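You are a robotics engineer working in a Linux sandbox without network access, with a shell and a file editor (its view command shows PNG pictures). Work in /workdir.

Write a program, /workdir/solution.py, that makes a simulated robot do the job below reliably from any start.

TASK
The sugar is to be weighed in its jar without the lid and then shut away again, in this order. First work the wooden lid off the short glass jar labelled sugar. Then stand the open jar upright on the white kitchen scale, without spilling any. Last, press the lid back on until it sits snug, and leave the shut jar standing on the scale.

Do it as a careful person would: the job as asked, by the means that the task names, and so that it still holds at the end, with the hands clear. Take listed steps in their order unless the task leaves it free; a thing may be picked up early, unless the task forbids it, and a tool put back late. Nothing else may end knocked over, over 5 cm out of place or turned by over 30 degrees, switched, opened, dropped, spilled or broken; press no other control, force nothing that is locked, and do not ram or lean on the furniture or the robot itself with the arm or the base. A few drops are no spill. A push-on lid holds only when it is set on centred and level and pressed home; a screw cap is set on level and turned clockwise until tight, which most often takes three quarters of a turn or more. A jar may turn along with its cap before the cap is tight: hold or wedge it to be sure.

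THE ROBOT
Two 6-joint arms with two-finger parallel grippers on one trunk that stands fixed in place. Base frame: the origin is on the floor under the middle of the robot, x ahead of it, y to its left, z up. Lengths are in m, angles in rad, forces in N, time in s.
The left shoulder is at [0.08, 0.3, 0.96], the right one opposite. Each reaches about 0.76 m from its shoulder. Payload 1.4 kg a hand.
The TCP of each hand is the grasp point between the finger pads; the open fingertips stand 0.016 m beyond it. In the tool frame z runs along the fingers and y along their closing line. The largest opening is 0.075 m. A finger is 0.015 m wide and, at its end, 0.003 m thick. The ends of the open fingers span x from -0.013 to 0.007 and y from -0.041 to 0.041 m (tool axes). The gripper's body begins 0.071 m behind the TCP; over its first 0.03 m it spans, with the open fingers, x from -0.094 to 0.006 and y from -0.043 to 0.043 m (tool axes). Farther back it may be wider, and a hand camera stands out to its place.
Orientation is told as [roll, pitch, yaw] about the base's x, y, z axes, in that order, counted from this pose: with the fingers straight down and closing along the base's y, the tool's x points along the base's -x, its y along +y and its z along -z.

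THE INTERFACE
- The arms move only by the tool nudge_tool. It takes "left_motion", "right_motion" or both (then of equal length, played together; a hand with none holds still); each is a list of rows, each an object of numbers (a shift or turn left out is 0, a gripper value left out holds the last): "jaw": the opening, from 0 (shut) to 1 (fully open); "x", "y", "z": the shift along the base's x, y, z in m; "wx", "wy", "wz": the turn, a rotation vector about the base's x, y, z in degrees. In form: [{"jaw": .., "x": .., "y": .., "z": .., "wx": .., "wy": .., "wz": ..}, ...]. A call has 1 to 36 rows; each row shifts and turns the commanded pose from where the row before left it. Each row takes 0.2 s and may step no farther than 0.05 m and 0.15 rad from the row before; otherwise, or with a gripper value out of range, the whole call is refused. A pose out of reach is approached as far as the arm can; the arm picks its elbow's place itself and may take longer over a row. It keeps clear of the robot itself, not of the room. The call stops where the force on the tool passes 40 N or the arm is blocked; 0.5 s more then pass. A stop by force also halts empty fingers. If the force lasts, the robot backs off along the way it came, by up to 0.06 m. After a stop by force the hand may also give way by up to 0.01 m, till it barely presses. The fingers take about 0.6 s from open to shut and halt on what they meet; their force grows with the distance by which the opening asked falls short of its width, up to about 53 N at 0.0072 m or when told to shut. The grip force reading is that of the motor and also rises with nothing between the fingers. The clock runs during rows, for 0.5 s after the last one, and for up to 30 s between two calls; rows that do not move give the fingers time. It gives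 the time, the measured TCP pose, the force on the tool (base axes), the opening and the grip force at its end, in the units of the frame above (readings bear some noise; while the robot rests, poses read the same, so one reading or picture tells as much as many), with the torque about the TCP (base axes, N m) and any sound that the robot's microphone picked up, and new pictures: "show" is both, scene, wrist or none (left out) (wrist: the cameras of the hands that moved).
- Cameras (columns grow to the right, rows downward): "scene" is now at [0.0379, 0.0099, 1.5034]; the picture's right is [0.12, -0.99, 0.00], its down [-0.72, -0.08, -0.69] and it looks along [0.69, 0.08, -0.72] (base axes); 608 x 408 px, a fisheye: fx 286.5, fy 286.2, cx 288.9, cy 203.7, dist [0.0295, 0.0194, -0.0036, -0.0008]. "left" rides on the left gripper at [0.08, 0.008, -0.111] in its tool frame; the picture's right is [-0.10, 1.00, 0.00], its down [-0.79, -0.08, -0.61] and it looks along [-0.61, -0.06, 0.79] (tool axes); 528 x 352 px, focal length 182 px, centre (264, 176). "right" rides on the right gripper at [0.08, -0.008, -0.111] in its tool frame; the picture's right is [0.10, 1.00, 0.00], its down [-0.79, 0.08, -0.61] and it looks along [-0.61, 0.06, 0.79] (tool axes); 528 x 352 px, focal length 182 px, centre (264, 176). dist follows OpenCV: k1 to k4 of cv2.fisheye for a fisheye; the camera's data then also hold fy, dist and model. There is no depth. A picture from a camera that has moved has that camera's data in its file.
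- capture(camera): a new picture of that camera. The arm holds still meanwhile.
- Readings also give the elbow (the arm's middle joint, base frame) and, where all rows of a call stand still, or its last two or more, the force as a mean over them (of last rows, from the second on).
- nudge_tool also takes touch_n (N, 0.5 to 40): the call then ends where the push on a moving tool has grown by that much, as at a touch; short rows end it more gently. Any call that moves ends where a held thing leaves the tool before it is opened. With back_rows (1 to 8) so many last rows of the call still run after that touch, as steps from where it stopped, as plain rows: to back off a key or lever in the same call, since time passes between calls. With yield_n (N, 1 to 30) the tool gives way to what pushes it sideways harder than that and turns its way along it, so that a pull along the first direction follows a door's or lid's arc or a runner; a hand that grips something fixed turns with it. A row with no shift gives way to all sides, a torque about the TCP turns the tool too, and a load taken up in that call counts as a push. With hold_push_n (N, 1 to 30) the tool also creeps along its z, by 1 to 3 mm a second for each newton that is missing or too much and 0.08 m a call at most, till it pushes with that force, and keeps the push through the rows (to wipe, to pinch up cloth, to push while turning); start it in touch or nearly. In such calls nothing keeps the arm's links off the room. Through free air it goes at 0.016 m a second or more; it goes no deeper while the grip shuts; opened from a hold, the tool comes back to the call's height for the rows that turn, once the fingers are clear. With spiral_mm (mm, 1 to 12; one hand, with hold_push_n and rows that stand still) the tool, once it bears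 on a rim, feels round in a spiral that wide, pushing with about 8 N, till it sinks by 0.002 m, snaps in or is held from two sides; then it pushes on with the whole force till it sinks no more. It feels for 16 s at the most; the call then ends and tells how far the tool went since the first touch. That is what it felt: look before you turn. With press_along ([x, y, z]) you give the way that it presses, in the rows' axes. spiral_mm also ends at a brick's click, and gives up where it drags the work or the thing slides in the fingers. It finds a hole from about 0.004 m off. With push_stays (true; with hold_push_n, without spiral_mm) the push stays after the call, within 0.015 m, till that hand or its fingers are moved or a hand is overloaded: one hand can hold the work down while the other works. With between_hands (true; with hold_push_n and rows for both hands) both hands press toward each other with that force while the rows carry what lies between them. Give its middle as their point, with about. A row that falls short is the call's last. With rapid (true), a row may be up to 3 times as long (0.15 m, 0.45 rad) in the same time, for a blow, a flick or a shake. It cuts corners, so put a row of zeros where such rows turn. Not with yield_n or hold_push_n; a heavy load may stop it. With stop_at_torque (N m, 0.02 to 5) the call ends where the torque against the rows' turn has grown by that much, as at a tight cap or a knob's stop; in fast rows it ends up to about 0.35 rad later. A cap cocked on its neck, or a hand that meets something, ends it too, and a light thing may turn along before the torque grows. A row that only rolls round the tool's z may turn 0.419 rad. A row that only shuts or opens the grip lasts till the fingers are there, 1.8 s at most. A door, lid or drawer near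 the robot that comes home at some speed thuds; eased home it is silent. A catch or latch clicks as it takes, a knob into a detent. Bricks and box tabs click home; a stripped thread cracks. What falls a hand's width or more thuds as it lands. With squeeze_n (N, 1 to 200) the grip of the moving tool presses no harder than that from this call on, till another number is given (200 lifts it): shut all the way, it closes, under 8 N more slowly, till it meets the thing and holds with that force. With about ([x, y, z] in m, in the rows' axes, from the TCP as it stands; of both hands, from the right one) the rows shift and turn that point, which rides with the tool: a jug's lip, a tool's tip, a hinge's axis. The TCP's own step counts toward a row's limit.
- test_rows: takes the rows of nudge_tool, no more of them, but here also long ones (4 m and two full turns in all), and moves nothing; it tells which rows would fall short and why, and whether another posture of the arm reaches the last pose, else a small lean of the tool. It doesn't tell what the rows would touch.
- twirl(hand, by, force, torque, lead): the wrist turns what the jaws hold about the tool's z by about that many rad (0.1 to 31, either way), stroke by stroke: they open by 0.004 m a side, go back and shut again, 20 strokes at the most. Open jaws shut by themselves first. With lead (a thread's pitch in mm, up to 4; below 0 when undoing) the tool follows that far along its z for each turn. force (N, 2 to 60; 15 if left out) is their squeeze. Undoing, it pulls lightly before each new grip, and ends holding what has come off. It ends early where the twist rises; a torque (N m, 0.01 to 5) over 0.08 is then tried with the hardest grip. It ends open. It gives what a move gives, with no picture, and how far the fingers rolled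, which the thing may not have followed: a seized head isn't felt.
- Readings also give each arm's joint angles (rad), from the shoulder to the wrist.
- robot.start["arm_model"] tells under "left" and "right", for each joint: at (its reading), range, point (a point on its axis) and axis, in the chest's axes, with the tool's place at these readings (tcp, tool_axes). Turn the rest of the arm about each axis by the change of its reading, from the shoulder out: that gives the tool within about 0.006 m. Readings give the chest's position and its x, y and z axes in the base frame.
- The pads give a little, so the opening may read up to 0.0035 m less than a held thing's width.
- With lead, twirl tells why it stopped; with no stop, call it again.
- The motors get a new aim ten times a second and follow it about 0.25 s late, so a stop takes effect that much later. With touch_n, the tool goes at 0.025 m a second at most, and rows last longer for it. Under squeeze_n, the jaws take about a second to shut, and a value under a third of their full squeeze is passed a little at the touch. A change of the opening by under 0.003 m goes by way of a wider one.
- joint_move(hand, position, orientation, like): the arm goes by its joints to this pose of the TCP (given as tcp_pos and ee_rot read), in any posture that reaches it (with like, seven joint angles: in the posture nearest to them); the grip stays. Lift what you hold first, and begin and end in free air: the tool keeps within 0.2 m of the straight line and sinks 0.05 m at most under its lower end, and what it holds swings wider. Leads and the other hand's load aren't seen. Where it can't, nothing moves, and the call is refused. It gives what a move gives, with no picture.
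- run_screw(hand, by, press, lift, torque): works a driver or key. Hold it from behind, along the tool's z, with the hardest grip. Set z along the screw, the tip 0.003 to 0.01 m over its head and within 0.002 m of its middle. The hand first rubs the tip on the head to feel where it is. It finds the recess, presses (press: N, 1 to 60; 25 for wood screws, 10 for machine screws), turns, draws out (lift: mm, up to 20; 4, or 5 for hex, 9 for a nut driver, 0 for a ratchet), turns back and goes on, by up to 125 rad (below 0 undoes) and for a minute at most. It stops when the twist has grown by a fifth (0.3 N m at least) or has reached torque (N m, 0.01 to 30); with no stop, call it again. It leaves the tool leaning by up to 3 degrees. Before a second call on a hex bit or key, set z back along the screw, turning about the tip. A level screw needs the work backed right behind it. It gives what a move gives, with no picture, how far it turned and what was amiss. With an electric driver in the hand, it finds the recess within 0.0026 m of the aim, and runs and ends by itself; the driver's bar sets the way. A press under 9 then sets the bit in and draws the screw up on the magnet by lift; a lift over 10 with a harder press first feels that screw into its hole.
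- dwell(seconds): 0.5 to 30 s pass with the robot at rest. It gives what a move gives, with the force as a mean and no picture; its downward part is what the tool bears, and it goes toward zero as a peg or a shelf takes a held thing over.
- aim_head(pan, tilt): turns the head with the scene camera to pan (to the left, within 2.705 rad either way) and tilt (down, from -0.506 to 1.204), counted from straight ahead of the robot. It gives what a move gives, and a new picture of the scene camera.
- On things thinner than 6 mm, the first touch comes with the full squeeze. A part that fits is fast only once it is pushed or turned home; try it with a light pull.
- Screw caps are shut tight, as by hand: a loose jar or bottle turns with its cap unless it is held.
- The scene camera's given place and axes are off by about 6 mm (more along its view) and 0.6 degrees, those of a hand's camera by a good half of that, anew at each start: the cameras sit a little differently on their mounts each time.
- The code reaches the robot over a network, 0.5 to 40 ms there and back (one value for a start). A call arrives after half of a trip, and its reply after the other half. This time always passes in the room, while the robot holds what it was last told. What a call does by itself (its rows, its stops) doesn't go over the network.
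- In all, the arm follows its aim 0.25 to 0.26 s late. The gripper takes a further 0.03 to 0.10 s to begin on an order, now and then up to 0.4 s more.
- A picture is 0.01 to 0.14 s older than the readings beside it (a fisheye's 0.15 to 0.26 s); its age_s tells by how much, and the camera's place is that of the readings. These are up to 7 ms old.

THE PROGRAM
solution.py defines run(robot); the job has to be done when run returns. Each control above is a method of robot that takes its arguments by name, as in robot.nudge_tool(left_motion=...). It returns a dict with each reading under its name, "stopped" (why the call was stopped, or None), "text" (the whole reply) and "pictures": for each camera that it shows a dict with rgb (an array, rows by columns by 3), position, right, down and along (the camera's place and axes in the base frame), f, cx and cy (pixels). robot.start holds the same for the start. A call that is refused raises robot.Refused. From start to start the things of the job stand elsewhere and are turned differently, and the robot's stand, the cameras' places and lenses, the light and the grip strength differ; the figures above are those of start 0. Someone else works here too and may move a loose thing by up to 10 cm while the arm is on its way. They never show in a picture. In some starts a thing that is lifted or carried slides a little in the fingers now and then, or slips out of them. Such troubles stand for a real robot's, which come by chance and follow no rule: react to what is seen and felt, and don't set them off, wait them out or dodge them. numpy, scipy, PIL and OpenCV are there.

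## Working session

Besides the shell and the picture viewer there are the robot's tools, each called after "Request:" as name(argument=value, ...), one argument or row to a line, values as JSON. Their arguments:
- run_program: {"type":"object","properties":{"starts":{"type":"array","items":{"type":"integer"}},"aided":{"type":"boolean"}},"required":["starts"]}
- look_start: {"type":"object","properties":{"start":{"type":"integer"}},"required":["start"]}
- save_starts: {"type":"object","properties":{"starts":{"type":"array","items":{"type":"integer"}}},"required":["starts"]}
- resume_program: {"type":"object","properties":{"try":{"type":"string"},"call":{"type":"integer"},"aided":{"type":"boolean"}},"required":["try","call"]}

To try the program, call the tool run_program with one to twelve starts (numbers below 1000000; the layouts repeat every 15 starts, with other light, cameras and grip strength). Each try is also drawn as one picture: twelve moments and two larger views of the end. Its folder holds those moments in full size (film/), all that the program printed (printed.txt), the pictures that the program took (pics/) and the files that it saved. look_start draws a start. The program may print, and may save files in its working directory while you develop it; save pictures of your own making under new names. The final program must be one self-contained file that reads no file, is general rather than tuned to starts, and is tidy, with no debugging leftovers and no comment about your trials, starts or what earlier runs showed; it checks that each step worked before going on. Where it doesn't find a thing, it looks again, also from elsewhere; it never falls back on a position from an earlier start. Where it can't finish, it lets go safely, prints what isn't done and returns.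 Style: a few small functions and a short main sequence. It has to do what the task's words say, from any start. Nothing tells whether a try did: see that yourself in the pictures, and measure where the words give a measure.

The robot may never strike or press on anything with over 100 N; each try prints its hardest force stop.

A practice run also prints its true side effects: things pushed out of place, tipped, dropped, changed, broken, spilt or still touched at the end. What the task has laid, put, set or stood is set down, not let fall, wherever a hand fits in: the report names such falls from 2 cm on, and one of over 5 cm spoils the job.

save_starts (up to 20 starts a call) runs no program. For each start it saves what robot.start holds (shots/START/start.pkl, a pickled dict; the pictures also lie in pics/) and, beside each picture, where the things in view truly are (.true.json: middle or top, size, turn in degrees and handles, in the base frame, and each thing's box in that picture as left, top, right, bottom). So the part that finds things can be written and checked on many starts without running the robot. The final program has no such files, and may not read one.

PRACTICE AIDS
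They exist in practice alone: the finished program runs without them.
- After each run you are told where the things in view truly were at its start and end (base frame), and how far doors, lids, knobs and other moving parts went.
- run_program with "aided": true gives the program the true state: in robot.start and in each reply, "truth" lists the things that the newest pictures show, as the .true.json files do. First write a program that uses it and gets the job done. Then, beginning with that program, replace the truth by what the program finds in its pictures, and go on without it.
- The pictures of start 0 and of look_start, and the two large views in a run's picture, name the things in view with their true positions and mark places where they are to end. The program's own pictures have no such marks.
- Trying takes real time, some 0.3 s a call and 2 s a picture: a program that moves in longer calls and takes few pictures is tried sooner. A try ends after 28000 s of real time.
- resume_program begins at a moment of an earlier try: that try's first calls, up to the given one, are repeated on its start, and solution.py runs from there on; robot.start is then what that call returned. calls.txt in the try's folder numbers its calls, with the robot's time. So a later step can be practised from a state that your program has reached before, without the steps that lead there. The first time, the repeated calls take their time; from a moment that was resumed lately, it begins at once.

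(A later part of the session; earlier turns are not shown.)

View /workdir/view/s.png

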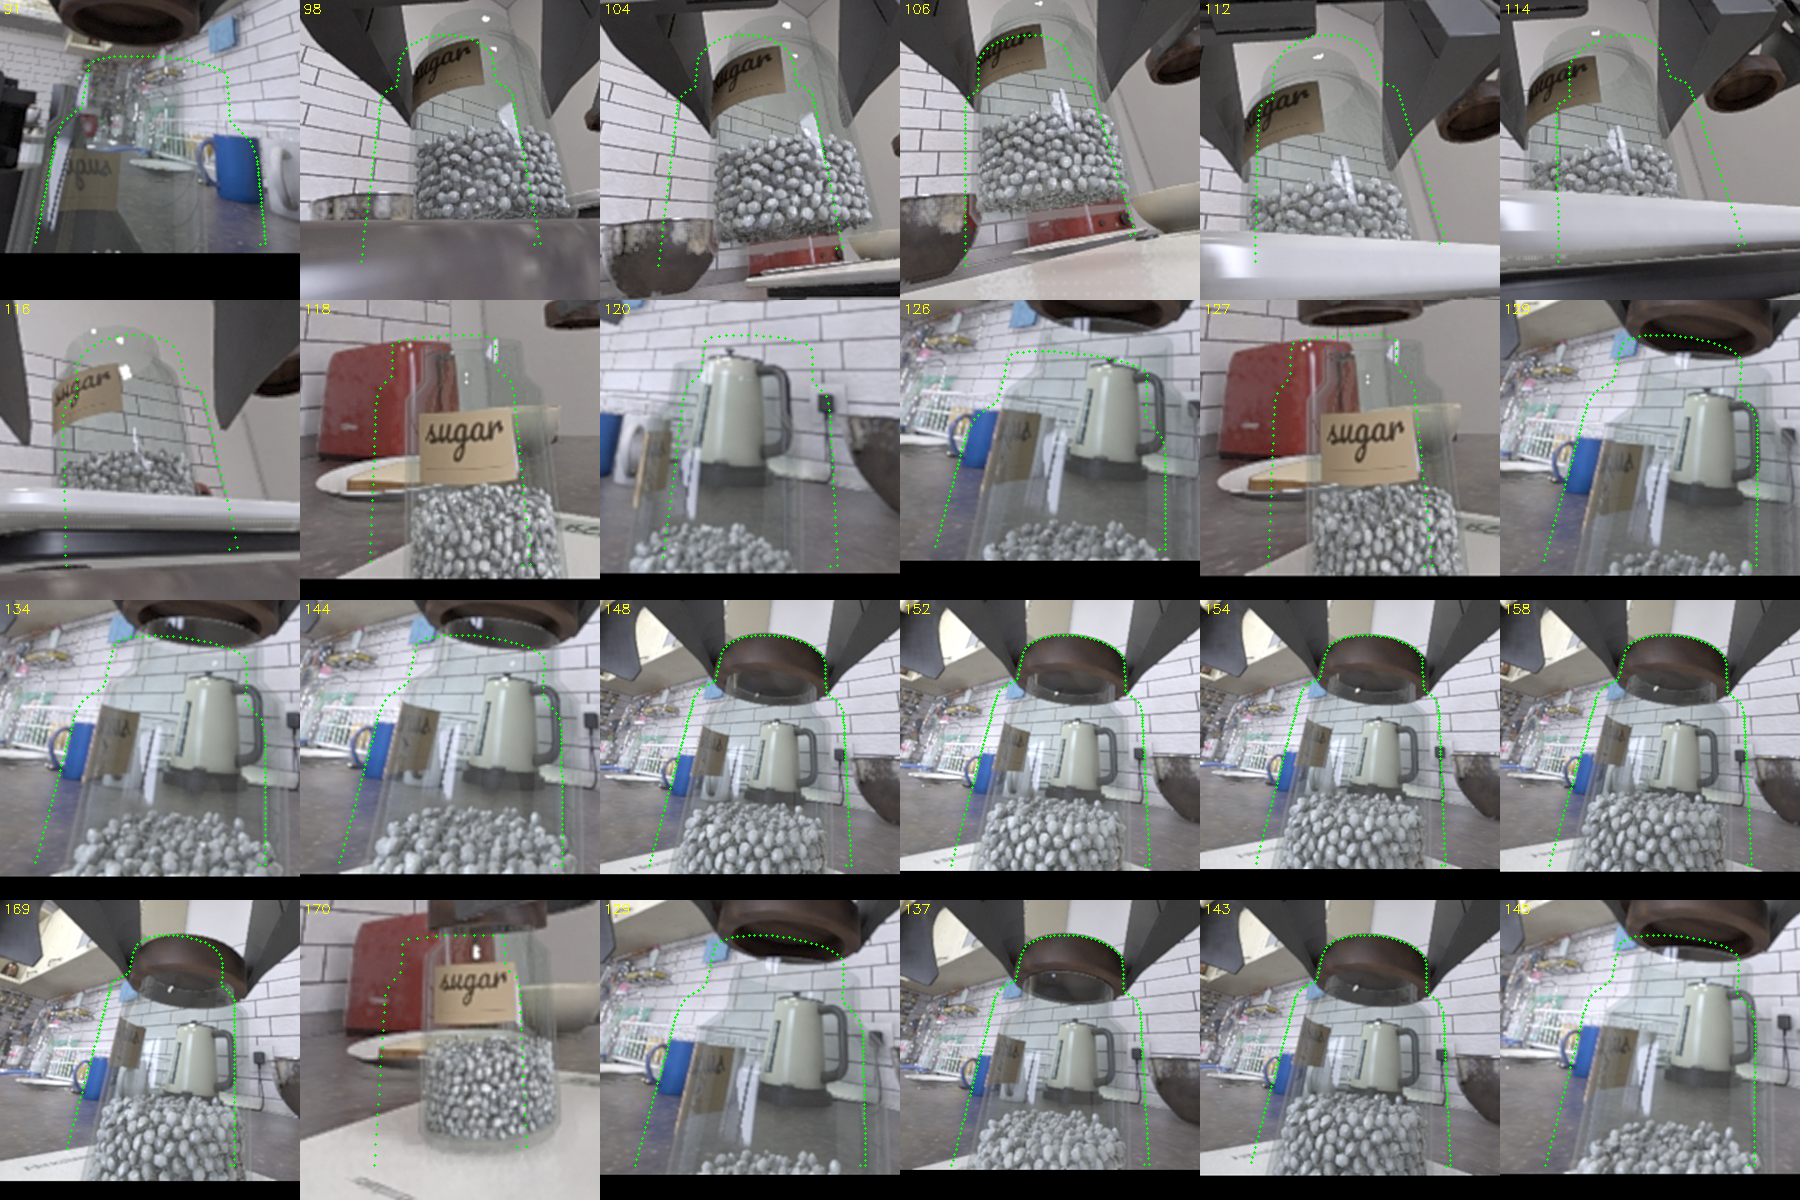

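```bash
cd /workdir; ls; ls dev runs; cat dev/lib2.py
```

```text
__pycache__
dev
pics
runs
shots
solution.py
start0
view
dev:
base0.py
base1.py
e1.py
e10.py
e2.py
e3.py
e4.py
e5.py
e6.py
e7.py
e8.py
e9.py
fing.py
geo.py
geo2.py
gl.py
kin.py
lib.py
lib2.py
sc.py
sheet.py
st.py
t1.py
t2.py
t3.py
t4.py
t5.py
t6.py
t7.py
util.py
vis.py
vp.py

runs:
002_start7
003_start7
004_start7
006_start7
007_start7
008_start7
009_start11
009_start4
010_start4
011_start4
012_start4
013_start4
import pickle
import cv2
import numpy as np
from scipy.ndimage import gaussian_filter1d
from scipy.spatial.transform import Rotation as Rot
np.set_printoptions(precision=1,suppress=True,linewidth=200)
UP=np.array([0,0,1.])
DOWNWARD=np.diag([-1.,1,-1])
LID_R=0.0355
STIFF=np.array([80,80,80,80,10,10,10.])
def ring(r,z,n=48):
    t=np.linspace(0,2*np.pi,n,endpoint=False); return np.c_[r*np.cos(t),r*np.sin(t),np.full(n,z)]
LID=np.r_[ring(LID_R,-0.01),ring(LID_R,0.0085),ring(LID_R-0.0015,0.01)]
FINGER=np.array([[-33.5,0,-24],[-21,0,-4],[-5.1,0,16],[6,0,16],[6,2.6,16],[6,7.4,-10.7],[6,15.5,-30],[6,23,-48]])/1000
def facing(az,th):
    return Rot.from_euler('ZY',[az,-th],degrees=True).as_matrix()@DOWNWARD
def heading(az): return np.array([np.cos(np.radians(az)),np.sin(np.radians(az)),0])
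def axes(pic): return np.stack([pic['right'],pic['down'],pic['along']],1)
def project(pic,pts):
    c=(pts-pic['position'])@axes(pic)
    if 'dist' in pic:
        r=np.hypot(c[...,0],c[...,1])+1e-9; t=np.arctan2(r,c[...,2])
        s=t*np.polyval(np.r_[pic['dist'][::-1],1],t*t)/r
    else: s=1/np.maximum(c[...,2],1e-3)
    return c[...,:2]*s[...,None]*[pic['f'],pic.get('fy',pic['f'])]+[pic['cx']-.5,pic['cy']-.5]
def sample(im,uv):
    return cv2.remap(im,uv.astype('f4'),None,cv2.INTER_LINEAR,borderMode=cv2.BORDER_REPLICATE)
def room_turn(pic):
    g=cv2.cvtColor(pic['rgb'],cv2.COLOR_RGB2GRAY)
    g=cv2.resize(g,None,fx=2,fy=2,interpolation=cv2.INTER_CUBIC)
    g=np.clip(g*(150/np.percentile(g,75)),0,255).astype(np.uint8)
    seg=cv2.createLineSegmentDetector().detect(g)[0].reshape(-1,2,2)/2+0.25
    mid=seg.mean(1); ln=np.linalg.norm(seg[:,0]-seg[:,1],axis=1)
    keep=(ln>10)&~((np.abs(mid[:,0]-pic['cx'])<150)&(mid[:,1]>135))
    seg,ln=seg[keep],ln[keep]
    rays=np.concatenate([(seg-[pic['cx'],pic['cy']])/pic['f'],np.ones((len(seg),2,1))],2)@axes(pic).T
    n=np.cross(rays[:,0],rays[:,1]); n/=np.linalg.norm(n,axis=1)[:,None]
    sig=0.004+0.25/ln
    grid=np.radians(np.arange(-9,9.1,1.5))
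    cand=Rot.from_rotvec(np.stack(np.meshgrid(grid,grid,grid),-1).reshape(-1,3)).as_matrix()
    miss=np.abs(cand@n.T).min(1)
    R=cand[np.argmax((np.sqrt(ln)*np.exp(-0.5*(miss/(sig+0.01))**2)).sum(1))]
    for it in range(15):
        m=n@R.T; k=np.abs(m).argmin(1); res=m[np.arange(len(m)),k]
        Jc=np.cross(m,np.eye(3)[k])
        w=1/sig**2/(1+(res/(sig*(2 if it<5 else 1)))**2)**2
        H=(Jc*w[:,None]).T@Jc+np.eye(3)*100
        R=Rot.from_rotvec(-np.linalg.solve(H,Jc.T@(w*res))).as_matrix()@R
    return R,np.degrees(np.sqrt(np.linalg.eigvalsh(np.linalg.inv(H)).max()))
def hull(shape):
    def edges(pic,c,R):
        pts=c+shape@R.T
        uv=project(pic,pts); h=cv2.convexHull(uv.astype('f4'),returnPoints=False)[:,0]
        return along_line(pic,pts[np.r_[h,h[0]]])
    return edges
def lid_edges(pic,c,R):
    eye=(pic['position']-c)@R; mid=np.arctan2(eye[1],eye[0]); half=np.arccos(LID_R/max(np.hypot(*eye[:2]),LID_R))
    def arc(t0,t1,z,r=LID_R):
        t=mid+np.linspace(t0,t1,24); return np.c_[r*np.cos(t),r*np.sin(t),np.full(24,z)]
    top=arc(half,-half,0.0095,LID_R-0.0005) if eye[2]<0.01 else arc(half,2*np.pi-half,0.0095,LID_R-0.0005)
    low=arc(-half,half,-0.01)
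    return along_line(pic,c+np.r_[low,top,low[:1]]@R.T)
def along_line(pic,pts,step=2.0):
    uv=project(pic,pts); d=np.diff(uv,axis=0); ln=np.linalg.norm(d,axis=1)+1e-9; s=np.r_[0,np.cumsum(ln)]
    t=np.arange(step/2,s[-1],step); k=np.searchsorted(s,t)-1
    return np.stack([np.interp(t,s,pts[:,i]) for i in range(3)],1),(d[:,::-1]*[1,-1]/ln[:,None])[k]
def fingers(gap):
    def edges(pic,c,R):
        one=FINGER+[0,gap/2,0]
        parts=[along_line(pic,c+p@R.T) for p in (one,one[::-1]*[1,-1,1])]
        return [np.concatenate(a) for a in zip(*parts)]
    return edges
def fit(pic,edges,c,feat,reaches,hide=None,R=np.eye(3),tilt=0,dbg=None):
    c=np.array(c,float)
    for reach in reaches:
        P,n=edges(pic,c,R); uv=project(pic,P)
        ok=(uv>3).all(1)&(uv<np.array(pic['rgb'].shape[1::-1])-4).all(1)
        if hide is not None: ok&=sample(hide,uv[None])[0]<0.5
        P,n,uv=P[ok],n[ok],uv[ok]
        if len(P)<10: return c,R,0
        t=np.arange(-reach-3,reach+3.01,0.25)
        prof=sample(feat,uv[:,None]+t[None,:,None]*n[:,None])
        g=gaussian_filter1d(prof,3,axis=1,order=1)*4
        g=np.maximum(g,0) if g.ndim==2 else np.linalg.norm(g,axis=2)
        g=g*np.exp(-0.5*(t/reach)**2*0.5)*(np.abs(t)<=reach)
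        k=g.argmax(1); off=t[k]; w0=np.clip(g.max(1)/(np.percentile(g.max(1),60)+1e-9),0,1)
        moves=[np.tile(e,(len(P),1)) for e in np.eye(3)]+[np.cross(e,P-c) for e in np.eye(3)[:2*bool(tilt)]]
        Jm=np.stack([((project(pic,P+1e-4*m)-uv)*n).sum(1)/1e-4 for m in moves],1)
        x=np.zeros(len(moves)); res=off
        for s in (reach,reach/2,reach/3,max(reach/4,.5)):
            w=w0/(1+(res/s)**2)
            x=np.linalg.solve((Jm*w[:,None]).T@Jm+np.diag([1e3]*3+[1.]*(len(moves)-3)),Jm.T@(w*off)); res=off-Jm@x
        c=c+x[:3]
        if tilt: R=Rot.from_rotvec([x[3],x[4],0]).as_matrix()@R
    if dbg is not None: dbg.update(uv=uv,pts=uv+off[:,None]*n,res=res,w=w0)
    return c,R,np.mean((np.abs(res)<0.8)*(w0>.2))
def woodness(rgb):
    L=np.log(cv2.GaussianBlur(rgb.astype('f4'),(0,0),0.8)+6)
    grey=np.median((L-L.mean(2,keepdims=True))[L.mean(2)>np.median(L)],axis=0)
    L=L-grey; rg=L[...,0]-L[...,1]; gb=L[...,1]-L[...,2]
    return (np.interp(rg,[0.08,0.2,0.55,0.8],[0,1,1,0])*np.interp(gb,[-0.02,0.08],[0,1])).astype('f4')
def seek(pic,edges,guess,span,hide=None,inner=None,R=np.eye(3)):
    ray=guess-pic['position']; d=np.linalg.norm(ray); step=2.2*(ray@pic['along'])/pic['f']
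    fwd=ray/d; side=np.cross([0,0,1],fwd); side/=np.linalg.norm(side); up=np.cross(fwd,side)
    im=cv2.GaussianBlur(np.sqrt(pic['rgb'].astype('f4')),(0,0),1.3)
    grad=[cv2.Sobel(im,-1,*k,scale=1/8) for k in ((1,0),(0,1))]
    if hide is not None: grad=[g*(1-hide[...,None]) for g in grad]
    a,b=np.meshgrid(np.arange(-span,span,step),np.arange(-span,span,step*3))
    flat=a.reshape(-1,1)*side+b.reshape(-1,1)*fwd
    out=[]
    for h in np.arange(-span,span,step):
        c=guess+h*up; P,n=edges(pic,c,R); k=np.linspace(0,len(P)-1,48).astype(int); P,n=P[k],n[k]
        uv=project(pic,P+flat[:,None]); gx,gy=(sample(g,uv) for g in grad)
        across=np.linalg.norm(gx*n[:,:1]+gy*n[:,1:],axis=2); along=np.linalg.norm(gx*n[:,1:]-gy*n[:,:1],axis=2)
        sc=(np.maximum(across-along,0)/(across+0.2)).mean(1)
        if inner is not None: sc+=0.4*sample(inner,project(pic,c+0.7*(P-c)+flat[:,None])).mean(1)
        out.append((sc.max(),c+flat[sc.argmax()]))
    return max(out,key=lambda o:o[0])
def find_lid(pic,guess,span=0.03,tilt=0,dbg=None,hide=None):
    sc,c=seek(pic,lid_edges,np.array(guess,float),span,hide,woodness(pic['rgb']))
    c,R,q=fit(pic,lid_edges,c,np.sqrt(pic['rgb'].astype('f4')),(3,2,2,1.5),hide,tilt=tilt,dbg=dbg)
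    if dbg is not None: dbg.update(sc=sc)
    return c,R,q

import copy
def rows(dp,dw=np.zeros(3),step=0.035,turn=0.12):
    n=int(max(1,np.ceil(np.linalg.norm(dp)/step),np.ceil(np.linalg.norm(dw)/turn)))
    return [dict(zip(('x','y','z','wx','wy','wz'),np.r_[dp,np.degrees(dw)]/n))]*n
LOG=[]; STATE={}; G={}; HANDS={}; BASE=[0]
class Rec:
    def __init__(s,robot): s.robot=robot; s.start=robot.start; s.last=robot.start; s.Refused=robot.Refused
    def __getattr__(s,k):
        def call(**kw):
            snap()
            r=getattr(s.robot,k)(**kw); r['args']=(k,kw); r['n']=BASE[0]+len(LOG)+1; LOG.append(r)
            if 'time' in r: s.last=r
            extra=[l for l in r['text'].split('\n') if not l.startswith(('left_','right_','chest','head','time','left joints','right joints'))]
            if extra or r['stopped']: print('   !!',r['n'],r['stopped'],extra)
            return r
        return call
def snap():
    STATE[BASE[0]+len(LOG)]=copy.deepcopy((G,{n:{k:v for k,v in h.__dict__.items() if k not in('robot','pic')} for n,h in HANDS.items()}))
def restore(robot,run,call):
    import glob
    g,h=pickle.load(open('/workdir/runs/'+run+'/state.pkl','rb'))[call]
    G.update(g); BASE[0]=call
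    for n in h: Hand(robot,n).__dict__.update(h[n])
    return HANDS['left'],HANDS['right']
class Hand:
    def __init__(s,robot,name):
        s.robot,s.name=robot,name; HANDS[name]=s
        s.turn=np.eye(3); s.mount=np.zeros(3); s.lead=np.zeros(6)
    def calibrate(s):
        pic=s.r['pictures'][s.name]; s.model=s.r['arm_model'][s.name]
        c,_,q=fit(pic,fingers(s.gap),s.pos,np.sqrt(pic['rgb'].astype('f4').mean(2)),(10,8,6,4,3,2,2),R=s.rot)
        s.mount=(s.pos-c)@s.rot
        print(s.name,'mount',s.mount*1e3,q)
    r=property(lambda s:s.robot.last)
    pos=property(lambda s:np.array(s.r[s.name+'_tcp_pos']))
    rot=property(lambda s:s.turn@Rot.from_euler('xyz',s.r[s.name+'_ee_rot']).as_matrix()@DOWNWARD)
    gap=property(lambda s:s.r[s.name+'_finger_gap'])
    force=property(lambda s:np.array(s.r[s.name+'_contact_force']))
    def play(s,rw,**kw):
        return s.robot.nudge_tool(**{s.name+'_motion':rw},**kw)
    def miss(s,P,A):
        return np.r_[P-s.pos,s.turn.T@Rot.from_matrix(A@s.rot.T).as_rotvec()]
    def go(s,P,A=None,step=0.035,**kw):
        A=s.rot if A is None else A
        e=s.miss(P,A)
        s.play(rows(e[:3]-s.lead[:3],e[3:]-s.lead[3:],step)+[{}],**kw)
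        s.lead=s.miss(P,A)
        if s.r['stopped']: s.lead[:]=0
    def settle(s,P,A,tol=0.001,n=8,mask=1):
        for i in range(n):
            e=s.miss(P,A)*mask
            if np.linalg.norm(e[:3])<tol and np.linalg.norm(e[3:])<0.012: break
            s.play(rows(e[:3],e[3:]))
        s.lead=np.zeros(6); e=s.miss(P,A)
        print('     settled',s.r.get('n'),s.name,i,e[:3]*1e3,np.degrees(e[3:]),s.force)
    def give(s,force):
        m=s.model; R=np.eye(3); t=np.zeros(3); lines=[]
        for q,at,point,axis in zip(s.r[s.name+'_joint angles'],m['at'],np.array(m['point']),np.array(m['axis'])):
            lines.append((R@point+t,R@axis))
            Q=Rot.from_rotvec(axis*(q-at)).as_matrix(); t,R=t+R@(point-Q@point),R@Q
        J=np.array([np.r_[np.cross(a,R@m['tcp']+t-p),a] for p,a in lines])
        return J.T@(J[:,:3]@force/STIFF)
    def look(s):
        s.play([{}],show='wrist')
        pic=s.r['pictures'][s.name]; s.turn=np.eye(3); A=s.rot
        s.turn,sd=room_turn(pic)
        s.pic=dict(pic,position=s.pos+s.turn@(pic['position']-s.pos+A@s.mount),**{k:s.turn@pic[k] for k in ('right','down','along')})
        s.r['view']=dict(s.pic,rgb=None,hand=s.name,tcp=s.pos,rot=s.rot)
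        print('  look',s.r['n'],s.name,'turn',np.degrees(Rot.from_matrix(s.turn).as_rotvec()),round(sd,2))
        return s.pic
    def say(s,tag):
        z=s.rot[:,2]
        print(tag,s.r.get('n'),s.name,'t',s.r['time'],s.pos*1e3,'az %.1f th %.1f roll %.1f'%(np.degrees(np.arctan2(z[1],z[0])),np.degrees(np.arccos(-z[2])),np.degrees(s.rot[2,1])),'F',s.force,'T',s.r[s.name+'_ft_torque'],'gap',s.gap,s.r[s.name+'_grip_force'])
def truth(r,name):
    return ([o for o in r.get('truth',[]) if o['name']==name] or [None])[0]
def tell(r):
    print('      true',[(o['centre'],o['tilt']) for n in ('sugar jar','sugar jar lid') for o in [truth(r,n)] if o])
def run(robot):
    try: main(Rec(robot))
    finally:
        snap(); pickle.dump(LOG,open('log.pkl','wb')); pickle.dump(STATE,open('state.pkl','wb'))
```

```bash
cd /workdir/dev; for f in st.py e8.py e9.py e10.py gl.py t3.py sc.py util.py; do echo "#### $f"; cat $f; done
```

```text
#### st.py
def show(H,lid,q,az): print('lid',lid*1e3,round(q,2),'rel',(lid-H.pos)@Rot.from_euler('z',az,degrees=True).as_matrix()*1e3); tell(H.r)
def lower(H,P,A,extra=3):
    stuck=0
    for i in range(20):
        z=H.pos[2]; e=H.miss(P,A); e[2]=-0.005
        H.play(rows(e[:3],e[3:])); H.say('  lower')
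        stuck=stuck+1 if H.pos[2]>z-0.0015 and H.pos[2]<P[2]+0.005 else 0
        if stuck>=extra: break
def lift(H,P,A):
    for i in range(20):
        e=H.miss(P,A)
        if e[2]<0.002: break
        e[2]=min(e[2],0.008); H.play(rows(e[:3],e[3:])); H.say('  lift')
    H.lead[:]=0
def fetch(robot,L,R):
    lid=np.array(truth(robot.start,'sugar jar lid')['centre']); true=lid.copy()
    sc=np.array(truth(robot.start,'kitchen scale')['centre'])
    L.go(np.array([0.36,0.3,1.05]),facing(0,20)); R.go(np.array([0.36,-0.3,1.05]),facing(0,20))
    robot.aim_head(pan=0,tilt=0.85)
    L.go(np.array([sc[0]-0.17,sc[1]+0.22,1.12]),facing(-15,35)); L.look()
    az=np.degrees(np.arctan2(lid[1]-0.3,lid[0]-0.06)); A=facing(az,68); d=heading(az)
    L.go(lid-0.1*d+0.03*UP,A)
    for back,up in ((0.06,-0.03),(0.03,-0.042),(0.007,-0.042)):
        lid,_,q=find_lid(L.look(),lid); show(L,lid,q,az)
        P=lid-back*d+up*UP
        L.go(P,A,step=0.015); L.settle(P,A)
    l2,_,q=find_lid(L.look(),lid,0.01); show(L,l2,q,az)
    L.play([{'jaw':0},{},{}]); L.say('gripped')
    bias=lid-true; print('bias',bias*1e3)
    G.update(z0=lid[2]-0.107,scale=sc+bias)
    lift(L,P+0.015*UP,A); L.look(); tell(L.r)
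    W=np.array([G['scale'][0]-0.05,G['scale'][1]+0.166,G['z0']]); G['W']=W
    A=facing(-40,68); P=W+0.065*UP-0.007*heading(-40)
    L.go(P+0.015*UP,A,step=0.02); L.look(); tell(L.r); L.settle(P+0.012*UP,A,0.002)
    lower(L,P,A); L.look(); tell(L.r)
    G['W']=L.pos+0.007*heading(-40)-0.065*UP; print('W',G['W']*1e3,W*1e3)
    L.play([{'jaw':1},{},{}]); L.say('opened'); L.lead[:]=0
def hold(robot,L,R):
    W=G['W']
    for th,h in ((80,0.05),(90,0.035),(90,0.022)):
        A=facing(-40,th); P=W+h*UP-0.007*heading(-40)
        L.go(P,A,step=0.01); L.settle(P,A,0.002)
    L.look(); tell(L.r); L.settle(P,A)
    L.play([{'jaw':0},{},{}]); L.say('gripped')
def pull(robot,L,R):
    lid=G['W']+0.107*UP; az=70; A=facing(az,78); d=heading(az)
    R.go(lid-0.12*d+0.04*UP,A)
    for back,up in ((0.06,0.01),(0.03,0.002),(0.006,0.002)):
        lid,_,q=find_lid(R.look(),lid); show(R,lid,q,az)
        P=lid-back*d+up*UP
        R.go(P,A,step=0.015); R.settle(P,A)
    l2,_,q=find_lid(R.look(),lid,0.01); show(R,l2,q,az)
    R.play([{'jaw':0},{},{}]); R.say('gripped'); L.say('')
    PL,AL,PR=L.pos,L.rot,R.pos
    for i in range(30):
        a=L.miss(PL,AL); a[2]=min(a[2],-0.004); b=R.miss(PR,A); b[2]=0.004
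        r=robot.nudge_tool(left_motion=rows(a[:3],a[3:],1,1),right_motion=rows(b[:3],b[3:],1,1)); L.say('  pull'); R.say('      ')
        if r.get('heard') or R.pos[2]>PR[2]+0.02: break
    R.look(); tell(R.r)
    R.lead[:]=0; R.go(R.pos+0.02*UP,A,step=0.01); R.look(); tell(R.r)
    robot.aim_head(pan=0,tilt=0.85)
#### e8.py
def push(H,f):
    a=H.give(f); H.play(rows(a[:3],a[3:],0.01))
def main(robot):
    L,R=restore(robot,'009_start4',82)
    A=facing(70,78); P0=R.pos
    for i in range(25):
        a=L.give(-UP*(1 if i>2 else 0.3)); b=R.give(UP)
        r=robot.nudge_tool(left_motion=rows(a[:3],a[3:],1,1),right_motion=rows(b[:3],b[3:],1,1)); L.say('  pull'); R.say('      ')
        if r.get('heard') or r['stopped']: break
    R.go(P0+0.04*UP,A,step=0.01); R.settle(P0+0.04*UP,A,0.003); R.look(); tell(R.r)
    G['lidz']=P0[2]; G['park']=P0+[0.05,-0.33,0.05]
    R.go(P0+[-0.01,-0.12,0.05],facing(50,78)); R.go(G['park'],facing(10,78))
    L.play([{'jaw':1},{},{}]); L.say('opened'); L.lead[:]=0
    W=G['W']; A=facing(-40,84); P=W+0.066*UP-0.007*heading(-40)
    L.go(P,A,step=0.01); L.settle(P,A,0.0015); L.look(); tell(L.r); L.settle(P,A,0.0015)
    L.play([{'jaw':0},{},{}]); L.say('gripped')
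    robot.aim_head(pan=0,tilt=0.85)
    push(L,3.5*UP); L.say('loaded')
    L.go(P+0.033*UP,A,step=0.01); L.say('up'); L.settle(P+0.033*UP,A,0.003); L.look(); tell(L.r)
    pan=G['scale']+[0,0.018,0]; pan[2]=G['z0']+0.018
    A=facing(-28,84); P=pan+0.066*UP-0.007*heading(-28)
    L.go(P+0.015*UP,A,step=0.02); L.look(); tell(L.r); L.settle(P+0.01*UP,A,0.002)
    L.go(P,A,step=0.005); L.say('down'); push(L,-3.5*UP); L.say('unloaded'); L.look(); tell(L.r)
    L.play([{'jaw':1},{},{}]); L.say('opened'); L.lead[:]=0; L.look(); tell(L.r)
    L.go(L.pos-0.06*heading(-28),step=0.015); L.look(); tell(L.r)
    L.go(pan+0.17*UP-0.09*heading(-50),facing(-50,78)); L.look()
    G['pan']=pan
    off=np.r_[P0[:2]+0.006*heading(70)[:2]-W[:2],0]; print('off',off*1e3)
    A=facing(35,78); seat=pan+off; seat[2]=G['lidz']+0.018; G['seat']=seat
    R.go(seat+0.04*UP-0.07*heading(35),A); R.look(); tell(R.r)
    R.go(seat+0.03*UP-0.006*heading(35),A,step=0.02); R.settle(seat+0.03*UP-0.006*heading(35),A); R.look(); tell(R.r); L.look(); tell(L.r)
#### e9.py
def push(H,f):
    a=H.give(f); H.play(rows(a[:3],a[3:],0.01))
def rel(H):
    H.look(); tell(H.r); return np.subtract(truth(H.r,'sugar jar lid')['centre'],truth(H.r,'sugar jar')['centre'])-0.053*UP
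OFF=np.array([0,0,0.])
def main(robot):
    L,R=restore(robot,'011_start4',127)
    A=facing(35,78)
    L.go(L.pos-0.04*heading(-50))
    for h in (0.02,0.015):
        P=R.pos-rel(R)+OFF+h*UP
        R.go(P,A,step=0.005); R.settle(P,A,0.0007)
    d=rel(R); P=R.pos-d+OFF
    for h in (0.010,0.006,0.003,0.0):
        R.go(P+h*UP,A,step=0.003); R.settle(P+h*UP,A,0.001,2); R.say('down'); rel(R)
    for i in range(10):
        push(R,-UP); R.say('push')
        if R.r.get('heard') or R.r['stopped']: break
    rel(R); L.look()
#### e10.py
def push(H,f):
    a=H.give(f); H.play(rows(a[:3],a[3:],0.01))
def rel(H):
    H.look(); tell(H.r); return np.subtract(truth(H.r,'sugar jar lid')['centre'],truth(H.r,'sugar jar')['centre'])-0.053*UP
def main(robot):
    L,R=restore(robot,'011_start4',127)
    A=facing(35,78)
    L.go(L.pos-0.04*heading(-50))
    for OFF in ((0.002,0,0),(0,-0.002,0),(-0.003,0,0),(0,0.003,0),(0.004,0.002,0)):
        print('OFF',OFF)
        P=R.pos-rel(R)+OFF
        R.go(P+0.02*UP,A,step=0.005); R.go(P+0.014*UP,A,step=0.005); R.settle(P+0.014*UP,A,0.0007,5); print('above',rel(R)*1e3)
        for i in range(5):
            e=R.miss(P,A); e[2]=-0.004; R.play(rows(e[:3],e[3:])); R.say('  down')
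        print('on',rel(R)*1e3)
        R.play(rows(0.045*UP,step=0.01)); R.lead[:]=0
#### gl.py
from util import *
from scipy.optimize import minimize
JAR=np.array([[36,8],[36,80],[34.5,85],[28.5,91],[28.5,107]])/1000
def glass_edges(pic,c,R,JAR=JAR):
    eye=pic['position']-c; mid=np.arctan2(eye[1],eye[0]); r,z=JAR.T
    half=np.arccos(r/np.hypot(*eye[:2]))
    rim=np.linspace(half[-1],-half[-1] if eye[2]<z[-1] else 2*np.pi-half[-1],14)[1:-1]
    t=mid+np.r_[half,rim,-half[::-1]]
    r,z=(np.r_[a,np.full(12,a[-1]),a[::-1]] for a in (r,z))
    return along_line(pic,c+np.c_[r*np.cos(t),r*np.sin(t),z])
def green(rgb):
    im=cv2.GaussianBlur(rgb.astype('f4'),(0,0),0.8)
    im=im/np.median(im[im.mean(2)>np.median(im)],axis=0)
    return (im[...,1]-(im[...,0]+im[...,2])/2)/(im.mean(2)+0.08)
def find_glass(pic,guess,span=0.012,dbg=None):
    g=green(pic['rgb']); c=np.array(guess,float)
    cube=np.stack(np.meshgrid(*[np.linspace(-1,1,13)]*3),-1).reshape(-1,1,3)
    for s in (span,span/3,span/9):
        P,n=glass_edges(pic,c,None); uv=project(pic,P); ok=(uv>4).all(1)&(uv<np.array(g.shape[::-1])-5).all(1); P,n=P[ok],n[ok]
        uv=project(pic,P+s*cube)
        sc=np.tanh((sample(g,uv-1.5*n)-sample(g,uv+1.5*n))/0.03).mean(1)
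        c=c+s*cube[sc.argmax(),0]
    if dbg is not None: dbg.update(uv=uv[sc.argmax()],n=n)
    return c,sc.max()
if __name__=='__main__':
  ts=[]
  for run in ('011_start4','012_start4','013_start4'):
    for k,v in views(run).items():
        t=truth(v,'sugar jar')
        if not t: continue
        h=v['hand']; r=v['r']; off=np.array([-0.017,0.007,0.034]) if h=='right' else np.array([0.005,-0.002,-0.005])
        d={}; foot=np.array(t['centre'])-0.054*UP
        c,q=find_glass(v,foot+off,dbg=d)
        s=''
        if h=='right':
            az=np.degrees(np.arctan2(v['rot'][1,2],v['rot'][0,2])); Z=Rot.from_euler('z',az,degrees=True).as_matrix()
            l,R,ql=fit(v,hull(LID),v['tcp']+0.006*heading(az)-0.002*UP,np.sqrt(v['rgb'].astype('f4')),(4,3,2,2,1.5))
            s=((c-l)-(foot-truth(v,'sugar jar lid')['centre']))@Z*1e3,(l-v['tcp'])@Z*1e3,round(ql,2)
        print(run,k,h[0],'%.2f'%q,(c-foot)*1e3,*s,sep='\t')
        ts.append(crop(v,d['uv'],300,pts=np.r_[d['uv'][::2],d['uv'][:1]+4*d['n'][:1]],label=k))
  grid(ts[:24],6)
#### t3.py
from util import *
import json
CELL=0.002
def plan(pic,z):
    x,y=np.meshgrid(np.arange(0.35,0.95,CELL),np.arange(-0.5,0.5,CELL),indexing='ij')
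    pts=np.stack([x,y,np.full_like(x,z)],-1)
    return sample(pic['rgb'].astype('f4'),project(pic,pts)),pts
def disc(r):
    n=int(0.06/CELL); k=(np.hypot(*np.mgrid[-n:n+1,-n:n+1])<=r/CELL).astype('f4'); return k
def blob(im,r,r0,r1):
    a=disc(r); b=disc(r1)-disc(r0)
    return cv2.filter2D(im,-1,a/a.sum()-b/b.sum())
for s in range(35):
    S=pickle.load(open(f'/workdir/shots/{s}/start.pkl','rb')); pic=S['pictures']['scene']
    T={o['name']:o for o in json.load(open(f'/workdir/shots/{s}/pics/000_scene.true.json'))['things']}
    im,pts=plan(pic,0.88+0.11); L=np.log(cv2.GaussianBlur(im,(0,0),1)+6)
    top=np.median(L[(pts[...,0]>0.55)&(pts[...,0]<0.75)&(np.abs(pts[...,1])<0.3)],axis=0); L-=top
    wood=(np.interp(L[...,0]-L[...,1],[0.05,0.14,0.36,0.5],[0,1,1,0])*np.interp(np.abs(L.mean(2)+0.1),[0.4,0.7],[1,0])).astype('f4')
    a=blob(wood,0.034,0.044,0.056)
    im2,_=plan(pic,0.88+0.022); g=np.log(im2.min(2)+6)-top.min()
    b=blob(np.interp(g,[0.1,0.45],[0,1]).astype('f4'),0.03,0.046,0.058)
    out=[]
    for sc in (a,b,np.minimum(a,b)):
        i=np.unravel_index(np.argmax(sc),sc.shape)
        s2=np.where(np.linalg.norm(pts-pts[i],axis=2)<0.06,0,sc); j=np.unravel_index(np.argmax(s2),sc.shape)
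        out+=[(pts[i]-T['sugar jar']['centre'])[:2]*1000,'%.2f %.2f'%(sc[i],s2[j])]
    m=np.linalg.norm(pts-pts[i],axis=2)<0.025
    print(s,*out,np.round(np.median(L[m],axis=0),2).tolist(),round(float(np.median(g[m])),2),np.exp(top))
#### sc.py
import numpy as np, cv2
from scipy.spatial.transform import Rotation as Rot
CELL=0.002
def axes(pic): return np.stack([pic['right'],pic['down'],pic['along']],1)
def project(pic,pts):
    c=(pts-pic['position'])@axes(pic)
    if 'dist' in pic:
        r=np.hypot(c[...,0],c[...,1])+1e-9; t=np.arctan2(r,c[...,2])
        s=t*np.polyval(np.r_[pic['dist'][::-1],1],t*t)/r
    else: s=1/np.maximum(c[...,2],1e-3)
    return c[...,:2]*s[...,None]*[pic['f'],pic.get('fy',pic['f'])]+[pic['cx']-.5,pic['cy']-.5]
def plan(pic,z):
    x,y=np.meshgrid(np.arange(0.3,1.0,CELL),np.arange(-0.6,0.6,CELL),indexing='ij')
    pts=np.stack([x,y,np.full_like(x,z)],-1)
    uv=project(pic,pts).astype('f4')
    return cv2.remap(pic['rgb'].astype('f4'),uv,None,cv2.INTER_LINEAR),pts
def disc(r):
    n=int(r/CELL); y,x=np.mgrid[-n:n+1,-n:n+1]; k=(np.hypot(x,y)<=r/CELL).astype('f4'); return k/k.sum()
def find_scale(pic,z=0.898):
    im,pts=plan(pic,z); g=im.min(2); best=None
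    for lev in np.arange(60,200,10):
        m=cv2.morphologyEx((g>lev).astype('u1'),cv2.MORPH_OPEN,np.ones((5,5)))
        for c in cv2.findContours(m,cv2.RETR_LIST,cv2.CHAIN_APPROX_NONE)[0]:
            (u,v),(a,b),ang=cv2.minAreaRect(c)
            s=np.sort([a+1,b+1])*CELL
            if np.abs(s/[0.17,0.22]-1).max()>0.12 or cv2.contourArea(c)<0.9*a*b: continue
            inside=cv2.drawContours(np.zeros_like(m),[c],0,1,-1)>0
            white=np.median(g[inside]); 
            cost=abs(lev-0.68*white)
            if best is None or cost<best[0]:
                core=cv2.erode(inside.astype('u1'),np.ones((7,7)))>0
                mid=pts[0,0]+[v*CELL,u*CELL,0]
                t=np.radians(ang+(90 if b>a else 0)); long=np.array([np.sin(t),np.cos(t),0])
                dark=pts[core&(g<0.7*white)]
                if len(dark)<10: continue
                long*=-np.sign((dark.mean(0)-mid)@long)
                best=(cost,mid,long,s,white)
    return best
def find_jar(pic,z=0.88):
    im,pts=plan(pic,z+0.112); L=np.log(im+8)
    red=np.clip(L[...,0]-L[...,1],-.1,.6)
    inner=cv2.filter2D(red,-1,disc(0.032)); 
    ring=(cv2.filter2D(red,-1,disc(0.056))*56**2-cv2.filter2D(red,-1,disc(0.044))*44**2)/(56**2-44**2)
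    im2,_=plan(pic,z+0.025); g=np.log(im2.min(2)+8)
    a=cv2.filter2D(g,-1,disc(0.026)); b=(cv2.filter2D(g,-1,disc(0.062))*62**2-cv2.filter2D(g,-1,disc(0.05))*50**2)/(62**2-50**2)
    sc=np.minimum((inner-ring)/0.3,1.5*np.clip((a-b)/0.6,0,None))
    i=np.unravel_index(np.argmax(sc),sc.shape)
    s2=sc.copy(); s2[np.linalg.norm(pts-pts[i],axis=2)<0.06]=0; j=np.unravel_index(np.argmax(s2),sc.shape)
    return pts[i],sc[i],(inner-ring)[i],(a-b)[i],s2[j],pts[j]
if __name__=='__main__':
    import pickle,json
    np.set_printoptions(precision=1,suppress=True,linewidth=200)
    for s in range(35):
        S=pickle.load(open(f'/workdir/shots/{s}/start.pkl','rb')); pic=S['pictures']['scene']
        T={o['name']:o for o in json.load(open(f'/workdir/shots/{s}/pics/000_scene.true.json'))['things']}
        b=find_scale(pic); j=find_jar(pic)
        print(s,'scale',None if b is None else ((b[1]-T['kitchen scale']['centre'])[:2]*1000,round(np.degrees(np.arctan2(b[2][1],b[2][0]))),b[3]*1000,int(b[4])),'jar',(j[0]-T['sugar jar']['centre'])[:2]*1000,np.round(j[1:5],2).tolist(),j[5][:2]*100,T['sugar jar']['centre'][:2],T['kitchen scale']['centre'][:2])
#### util.py
from lib2 import *
import glob
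def load(run):
    d=glob.glob(f'/workdir/runs/{run:03d}_*' if isinstance(run,int) else '/workdir/runs/'+run)[0]
    return pickle.load(open(d+'/log.pkl','rb'))
def views(run):
    out={}
    for i,r in enumerate(load(run),1):
        if 'view' in r: out[r.get('n',i)]=dict(r['view'],rgb=r['pictures'][r['view']['hand']]['rgb'],truth=r.get('truth'),r=r)
    return out
def crop(pic,uv,size=300,margin=0.65,gamma=0.7,pts=None,res=None,lines=(),label=None):
    im=pic['rgb'][...,::-1]; m=(uv.min(0)+uv.max(0))/2; r=max(np.ptp(uv,axis=0))*margin; s=size/2/r
    k=1 if 'dist' in pic else -1
    M=np.array([[k*s,0,size/2-k*s*m[0]],[0,k*s,size/2-k*s*m[1]]])
    t=cv2.warpAffine(im,M,(size,size),flags=cv2.INTER_CUBIC); t=(255*(t/255.)**gamma).astype('u1')
    if pts is not None:
        for i,p in enumerate(pts): cv2.circle(t,tuple((M@[*p,1]).round().astype(int)),1,(0,255,0) if res is None or abs(res[i])<.8 else (0,0,255),-1 if size<400 else 0)
    for l in lines: cv2.polylines(t,[(np.c_[l,np.ones(len(l))]@M.T).round().astype('i4')],False,(0,255,255),1)
    if label: cv2.putText(t,str(label),(3,13),0,.45,(0,255,255))
    return t
def tile(pic,d,size=300,label=None): return crop(pic,d['uv'],size,pts=d['pts'],res=d['res'],label=label)
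def grid(ts,cols,out='/workdir/view/s.png'):
    ts=list(ts)
    while len(ts)%cols: ts.append(np.zeros_like(ts[0]))
    cv2.imwrite(out,np.vstack([np.hstack(ts[i:i+cols]) for i in range(0,len(ts),cols)]))
```

```bash
cd /workdir/dev; sed -i 's/sc=np.tanh((sample(g,uv-1.5\*n)-sample(g,uv+1.5\*n))/sc=np.tanh((sample(g,uv+1.5*n)-sample(g,uv-1.5*n))/' gl.py; python gl.py
```

```text
011_start4	91	r	0.42	[-16.6  14.1  27.6]	[-4.6  0.7 -5.5]	[7.8 0.6 0.1]	0.8
011_start4	98	l	0.38	[ 7.  -6.2  0.1]
011_start4	104	l	0.35	[ 8.3 -5.1  1.9]
011_start4	106	l	0.33	[11.7 -5.8  7.4]
011_start4	112	l	0.39	[ 6.3 -2.4  0.1]
011_start4	114	l	0.35	[ 9.4 -5.1  4.1]
011_start4	116	l	0.56	[15.2 -9.1  8.1]
011_start4	118	l	0.52	[ 9.2 -5.3 -4.8]
011_start4	120	r	0.56	[-14.3  11.9  36. ]	[-3.8 -0.5 -1.5]	[9.8 1.1 1.4]	0.71
011_start4	126	r	0.59	[-15.7   9.9  35.3]	[-3.6 -0.9 -0.2]	[ 7.3  1.  -0.1]	0.79
011_start4	127	l	0.53	[ 7.4 -3.3  7.2]
012_start4	129	r	0.58	[-15.7   9.4  34.7]	[-5.3 -0.1 -1.6]	[8.6 0.9 0.4]	0.76
012_start4	134	r	0.61	[-14.3   8.1  36.2]	[-3.9 -0.9 -0.1]	[7.5 0.7 0.1]	0.77
012_start4	144	r	0.58	[-14.6   9.   34.4]	[-3.4 -0.3 -0.1]	[ 7.5  0.8 -0.1]	0.77
012_start4	148	r	0.60	[-14.1   9.   30.9]	[-2.8 -1.  -4. ]	[ 7.2  0.7 -0.6]	0.8
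012_start4	152	r	0.56	[-13.7   9.2  30. ]	[-1.9 -0.9 -5.1]	[ 6.9  0.7 -0.3]	0.8
012_start4	154	r	0.56	[-14.1   9.4  27.6]	[-2.1 -0.1 -7.2]	[ 6.7  1.1 -0.5]	0.78
012_start4	158	r	0.53	[-14.6   9.   25.1]	[-4.  -0.9 -9.4]	[8.1 0.7 0.1]	0.77
012_start4	169	r	0.50	[-15.4  11.4  16.7]	[-2.7 -0.3 -9.1]	[ 7.2  0.7 -0.2]	0.78
012_start4	170	l	0.54	[ 12.6 -10.7 -11.7]
013_start4	129	r	0.56	[-15.7   9.4  34.7]	[-5.3 -0.1 -1.7]	[8.6 0.9 0.5]	0.75
013_start4	137	r	0.63	[-14.1   8.6  34.7]	[-3.2 -0.8 -0.3]	[ 6.6  0.8 -0.9]	0.79
013_start4	143	r	0.54	[-14.8   9.4  24. ]	[ -3.4  -0.3 -10.4]	[ 7.1  0.7 -0.5]	0.78
013_start4	145	r	0.59	[-12.6  13.2  37.3]	[2.4 1.4 2.8]	[ 4.5  0.8 -1.7]	0.85
013_start4	153	r	0.59	[-15.    8.3  34.9]	[-3.3  0.6  0.2]	[ 7.1  0.7 -0.4]	0.77
013_start4	159	r	0.56	[-11.4  11.9  27.6]	[ 1.   1.1 -7.1]	[ 7.2  0.8 -0.3]	0.79
013_start4	161	r	0.60	[-13.9   8.6  35.8]	[-0.9  0.1  1.6]	[ 4.4  0.6 -2. ]	0.84
013_start4	169	r	0.60	[-12.1  13.   37.3]	[0.8 0.5 1.8]	[ 7.3  1.  -0.2]	0.78
013_start4	175	r	0.60	[-14.6  10.1  31.6]	[-3.2 -0.4 -2.7]	[ 7.3  1.1 -0.5]	0.8
013_start4	177	r	0.54	[-15.7   9.7  35.1]	[-2.9 -0.2  0.5]	[ 4.9  0.7 -1.6]	0.84
013_start4	185	r	0.62	[-15.4  10.8  34.7]	[-3.  -0.8  0.1]	[ 6.4  0.8 -0.6]	0.8
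013_start4	191	r	0.65	[-16.1   9.2  33.3]	[-5.7 -0.7 -1.4]	[8.4 0.6 0.6]	0.76
013_start4	193	r	0.63	[-14.6   9.7  35.6]	[ 0.3 -0.7  2.1]	[ 1.8  0.4 -3.1]	0.75
013_start4	201	r	0.62	[-13.9   7.7  34.2]	[-3.5 -1.2 -0.5]	[ 7.1  0.7 -0.7]	0.78
013_start4	207	r	0.61	[-14.3   8.1  33.8]	[-4.1 -1.  -0.8]	[8.7 0.8 0.4]	0.75
```

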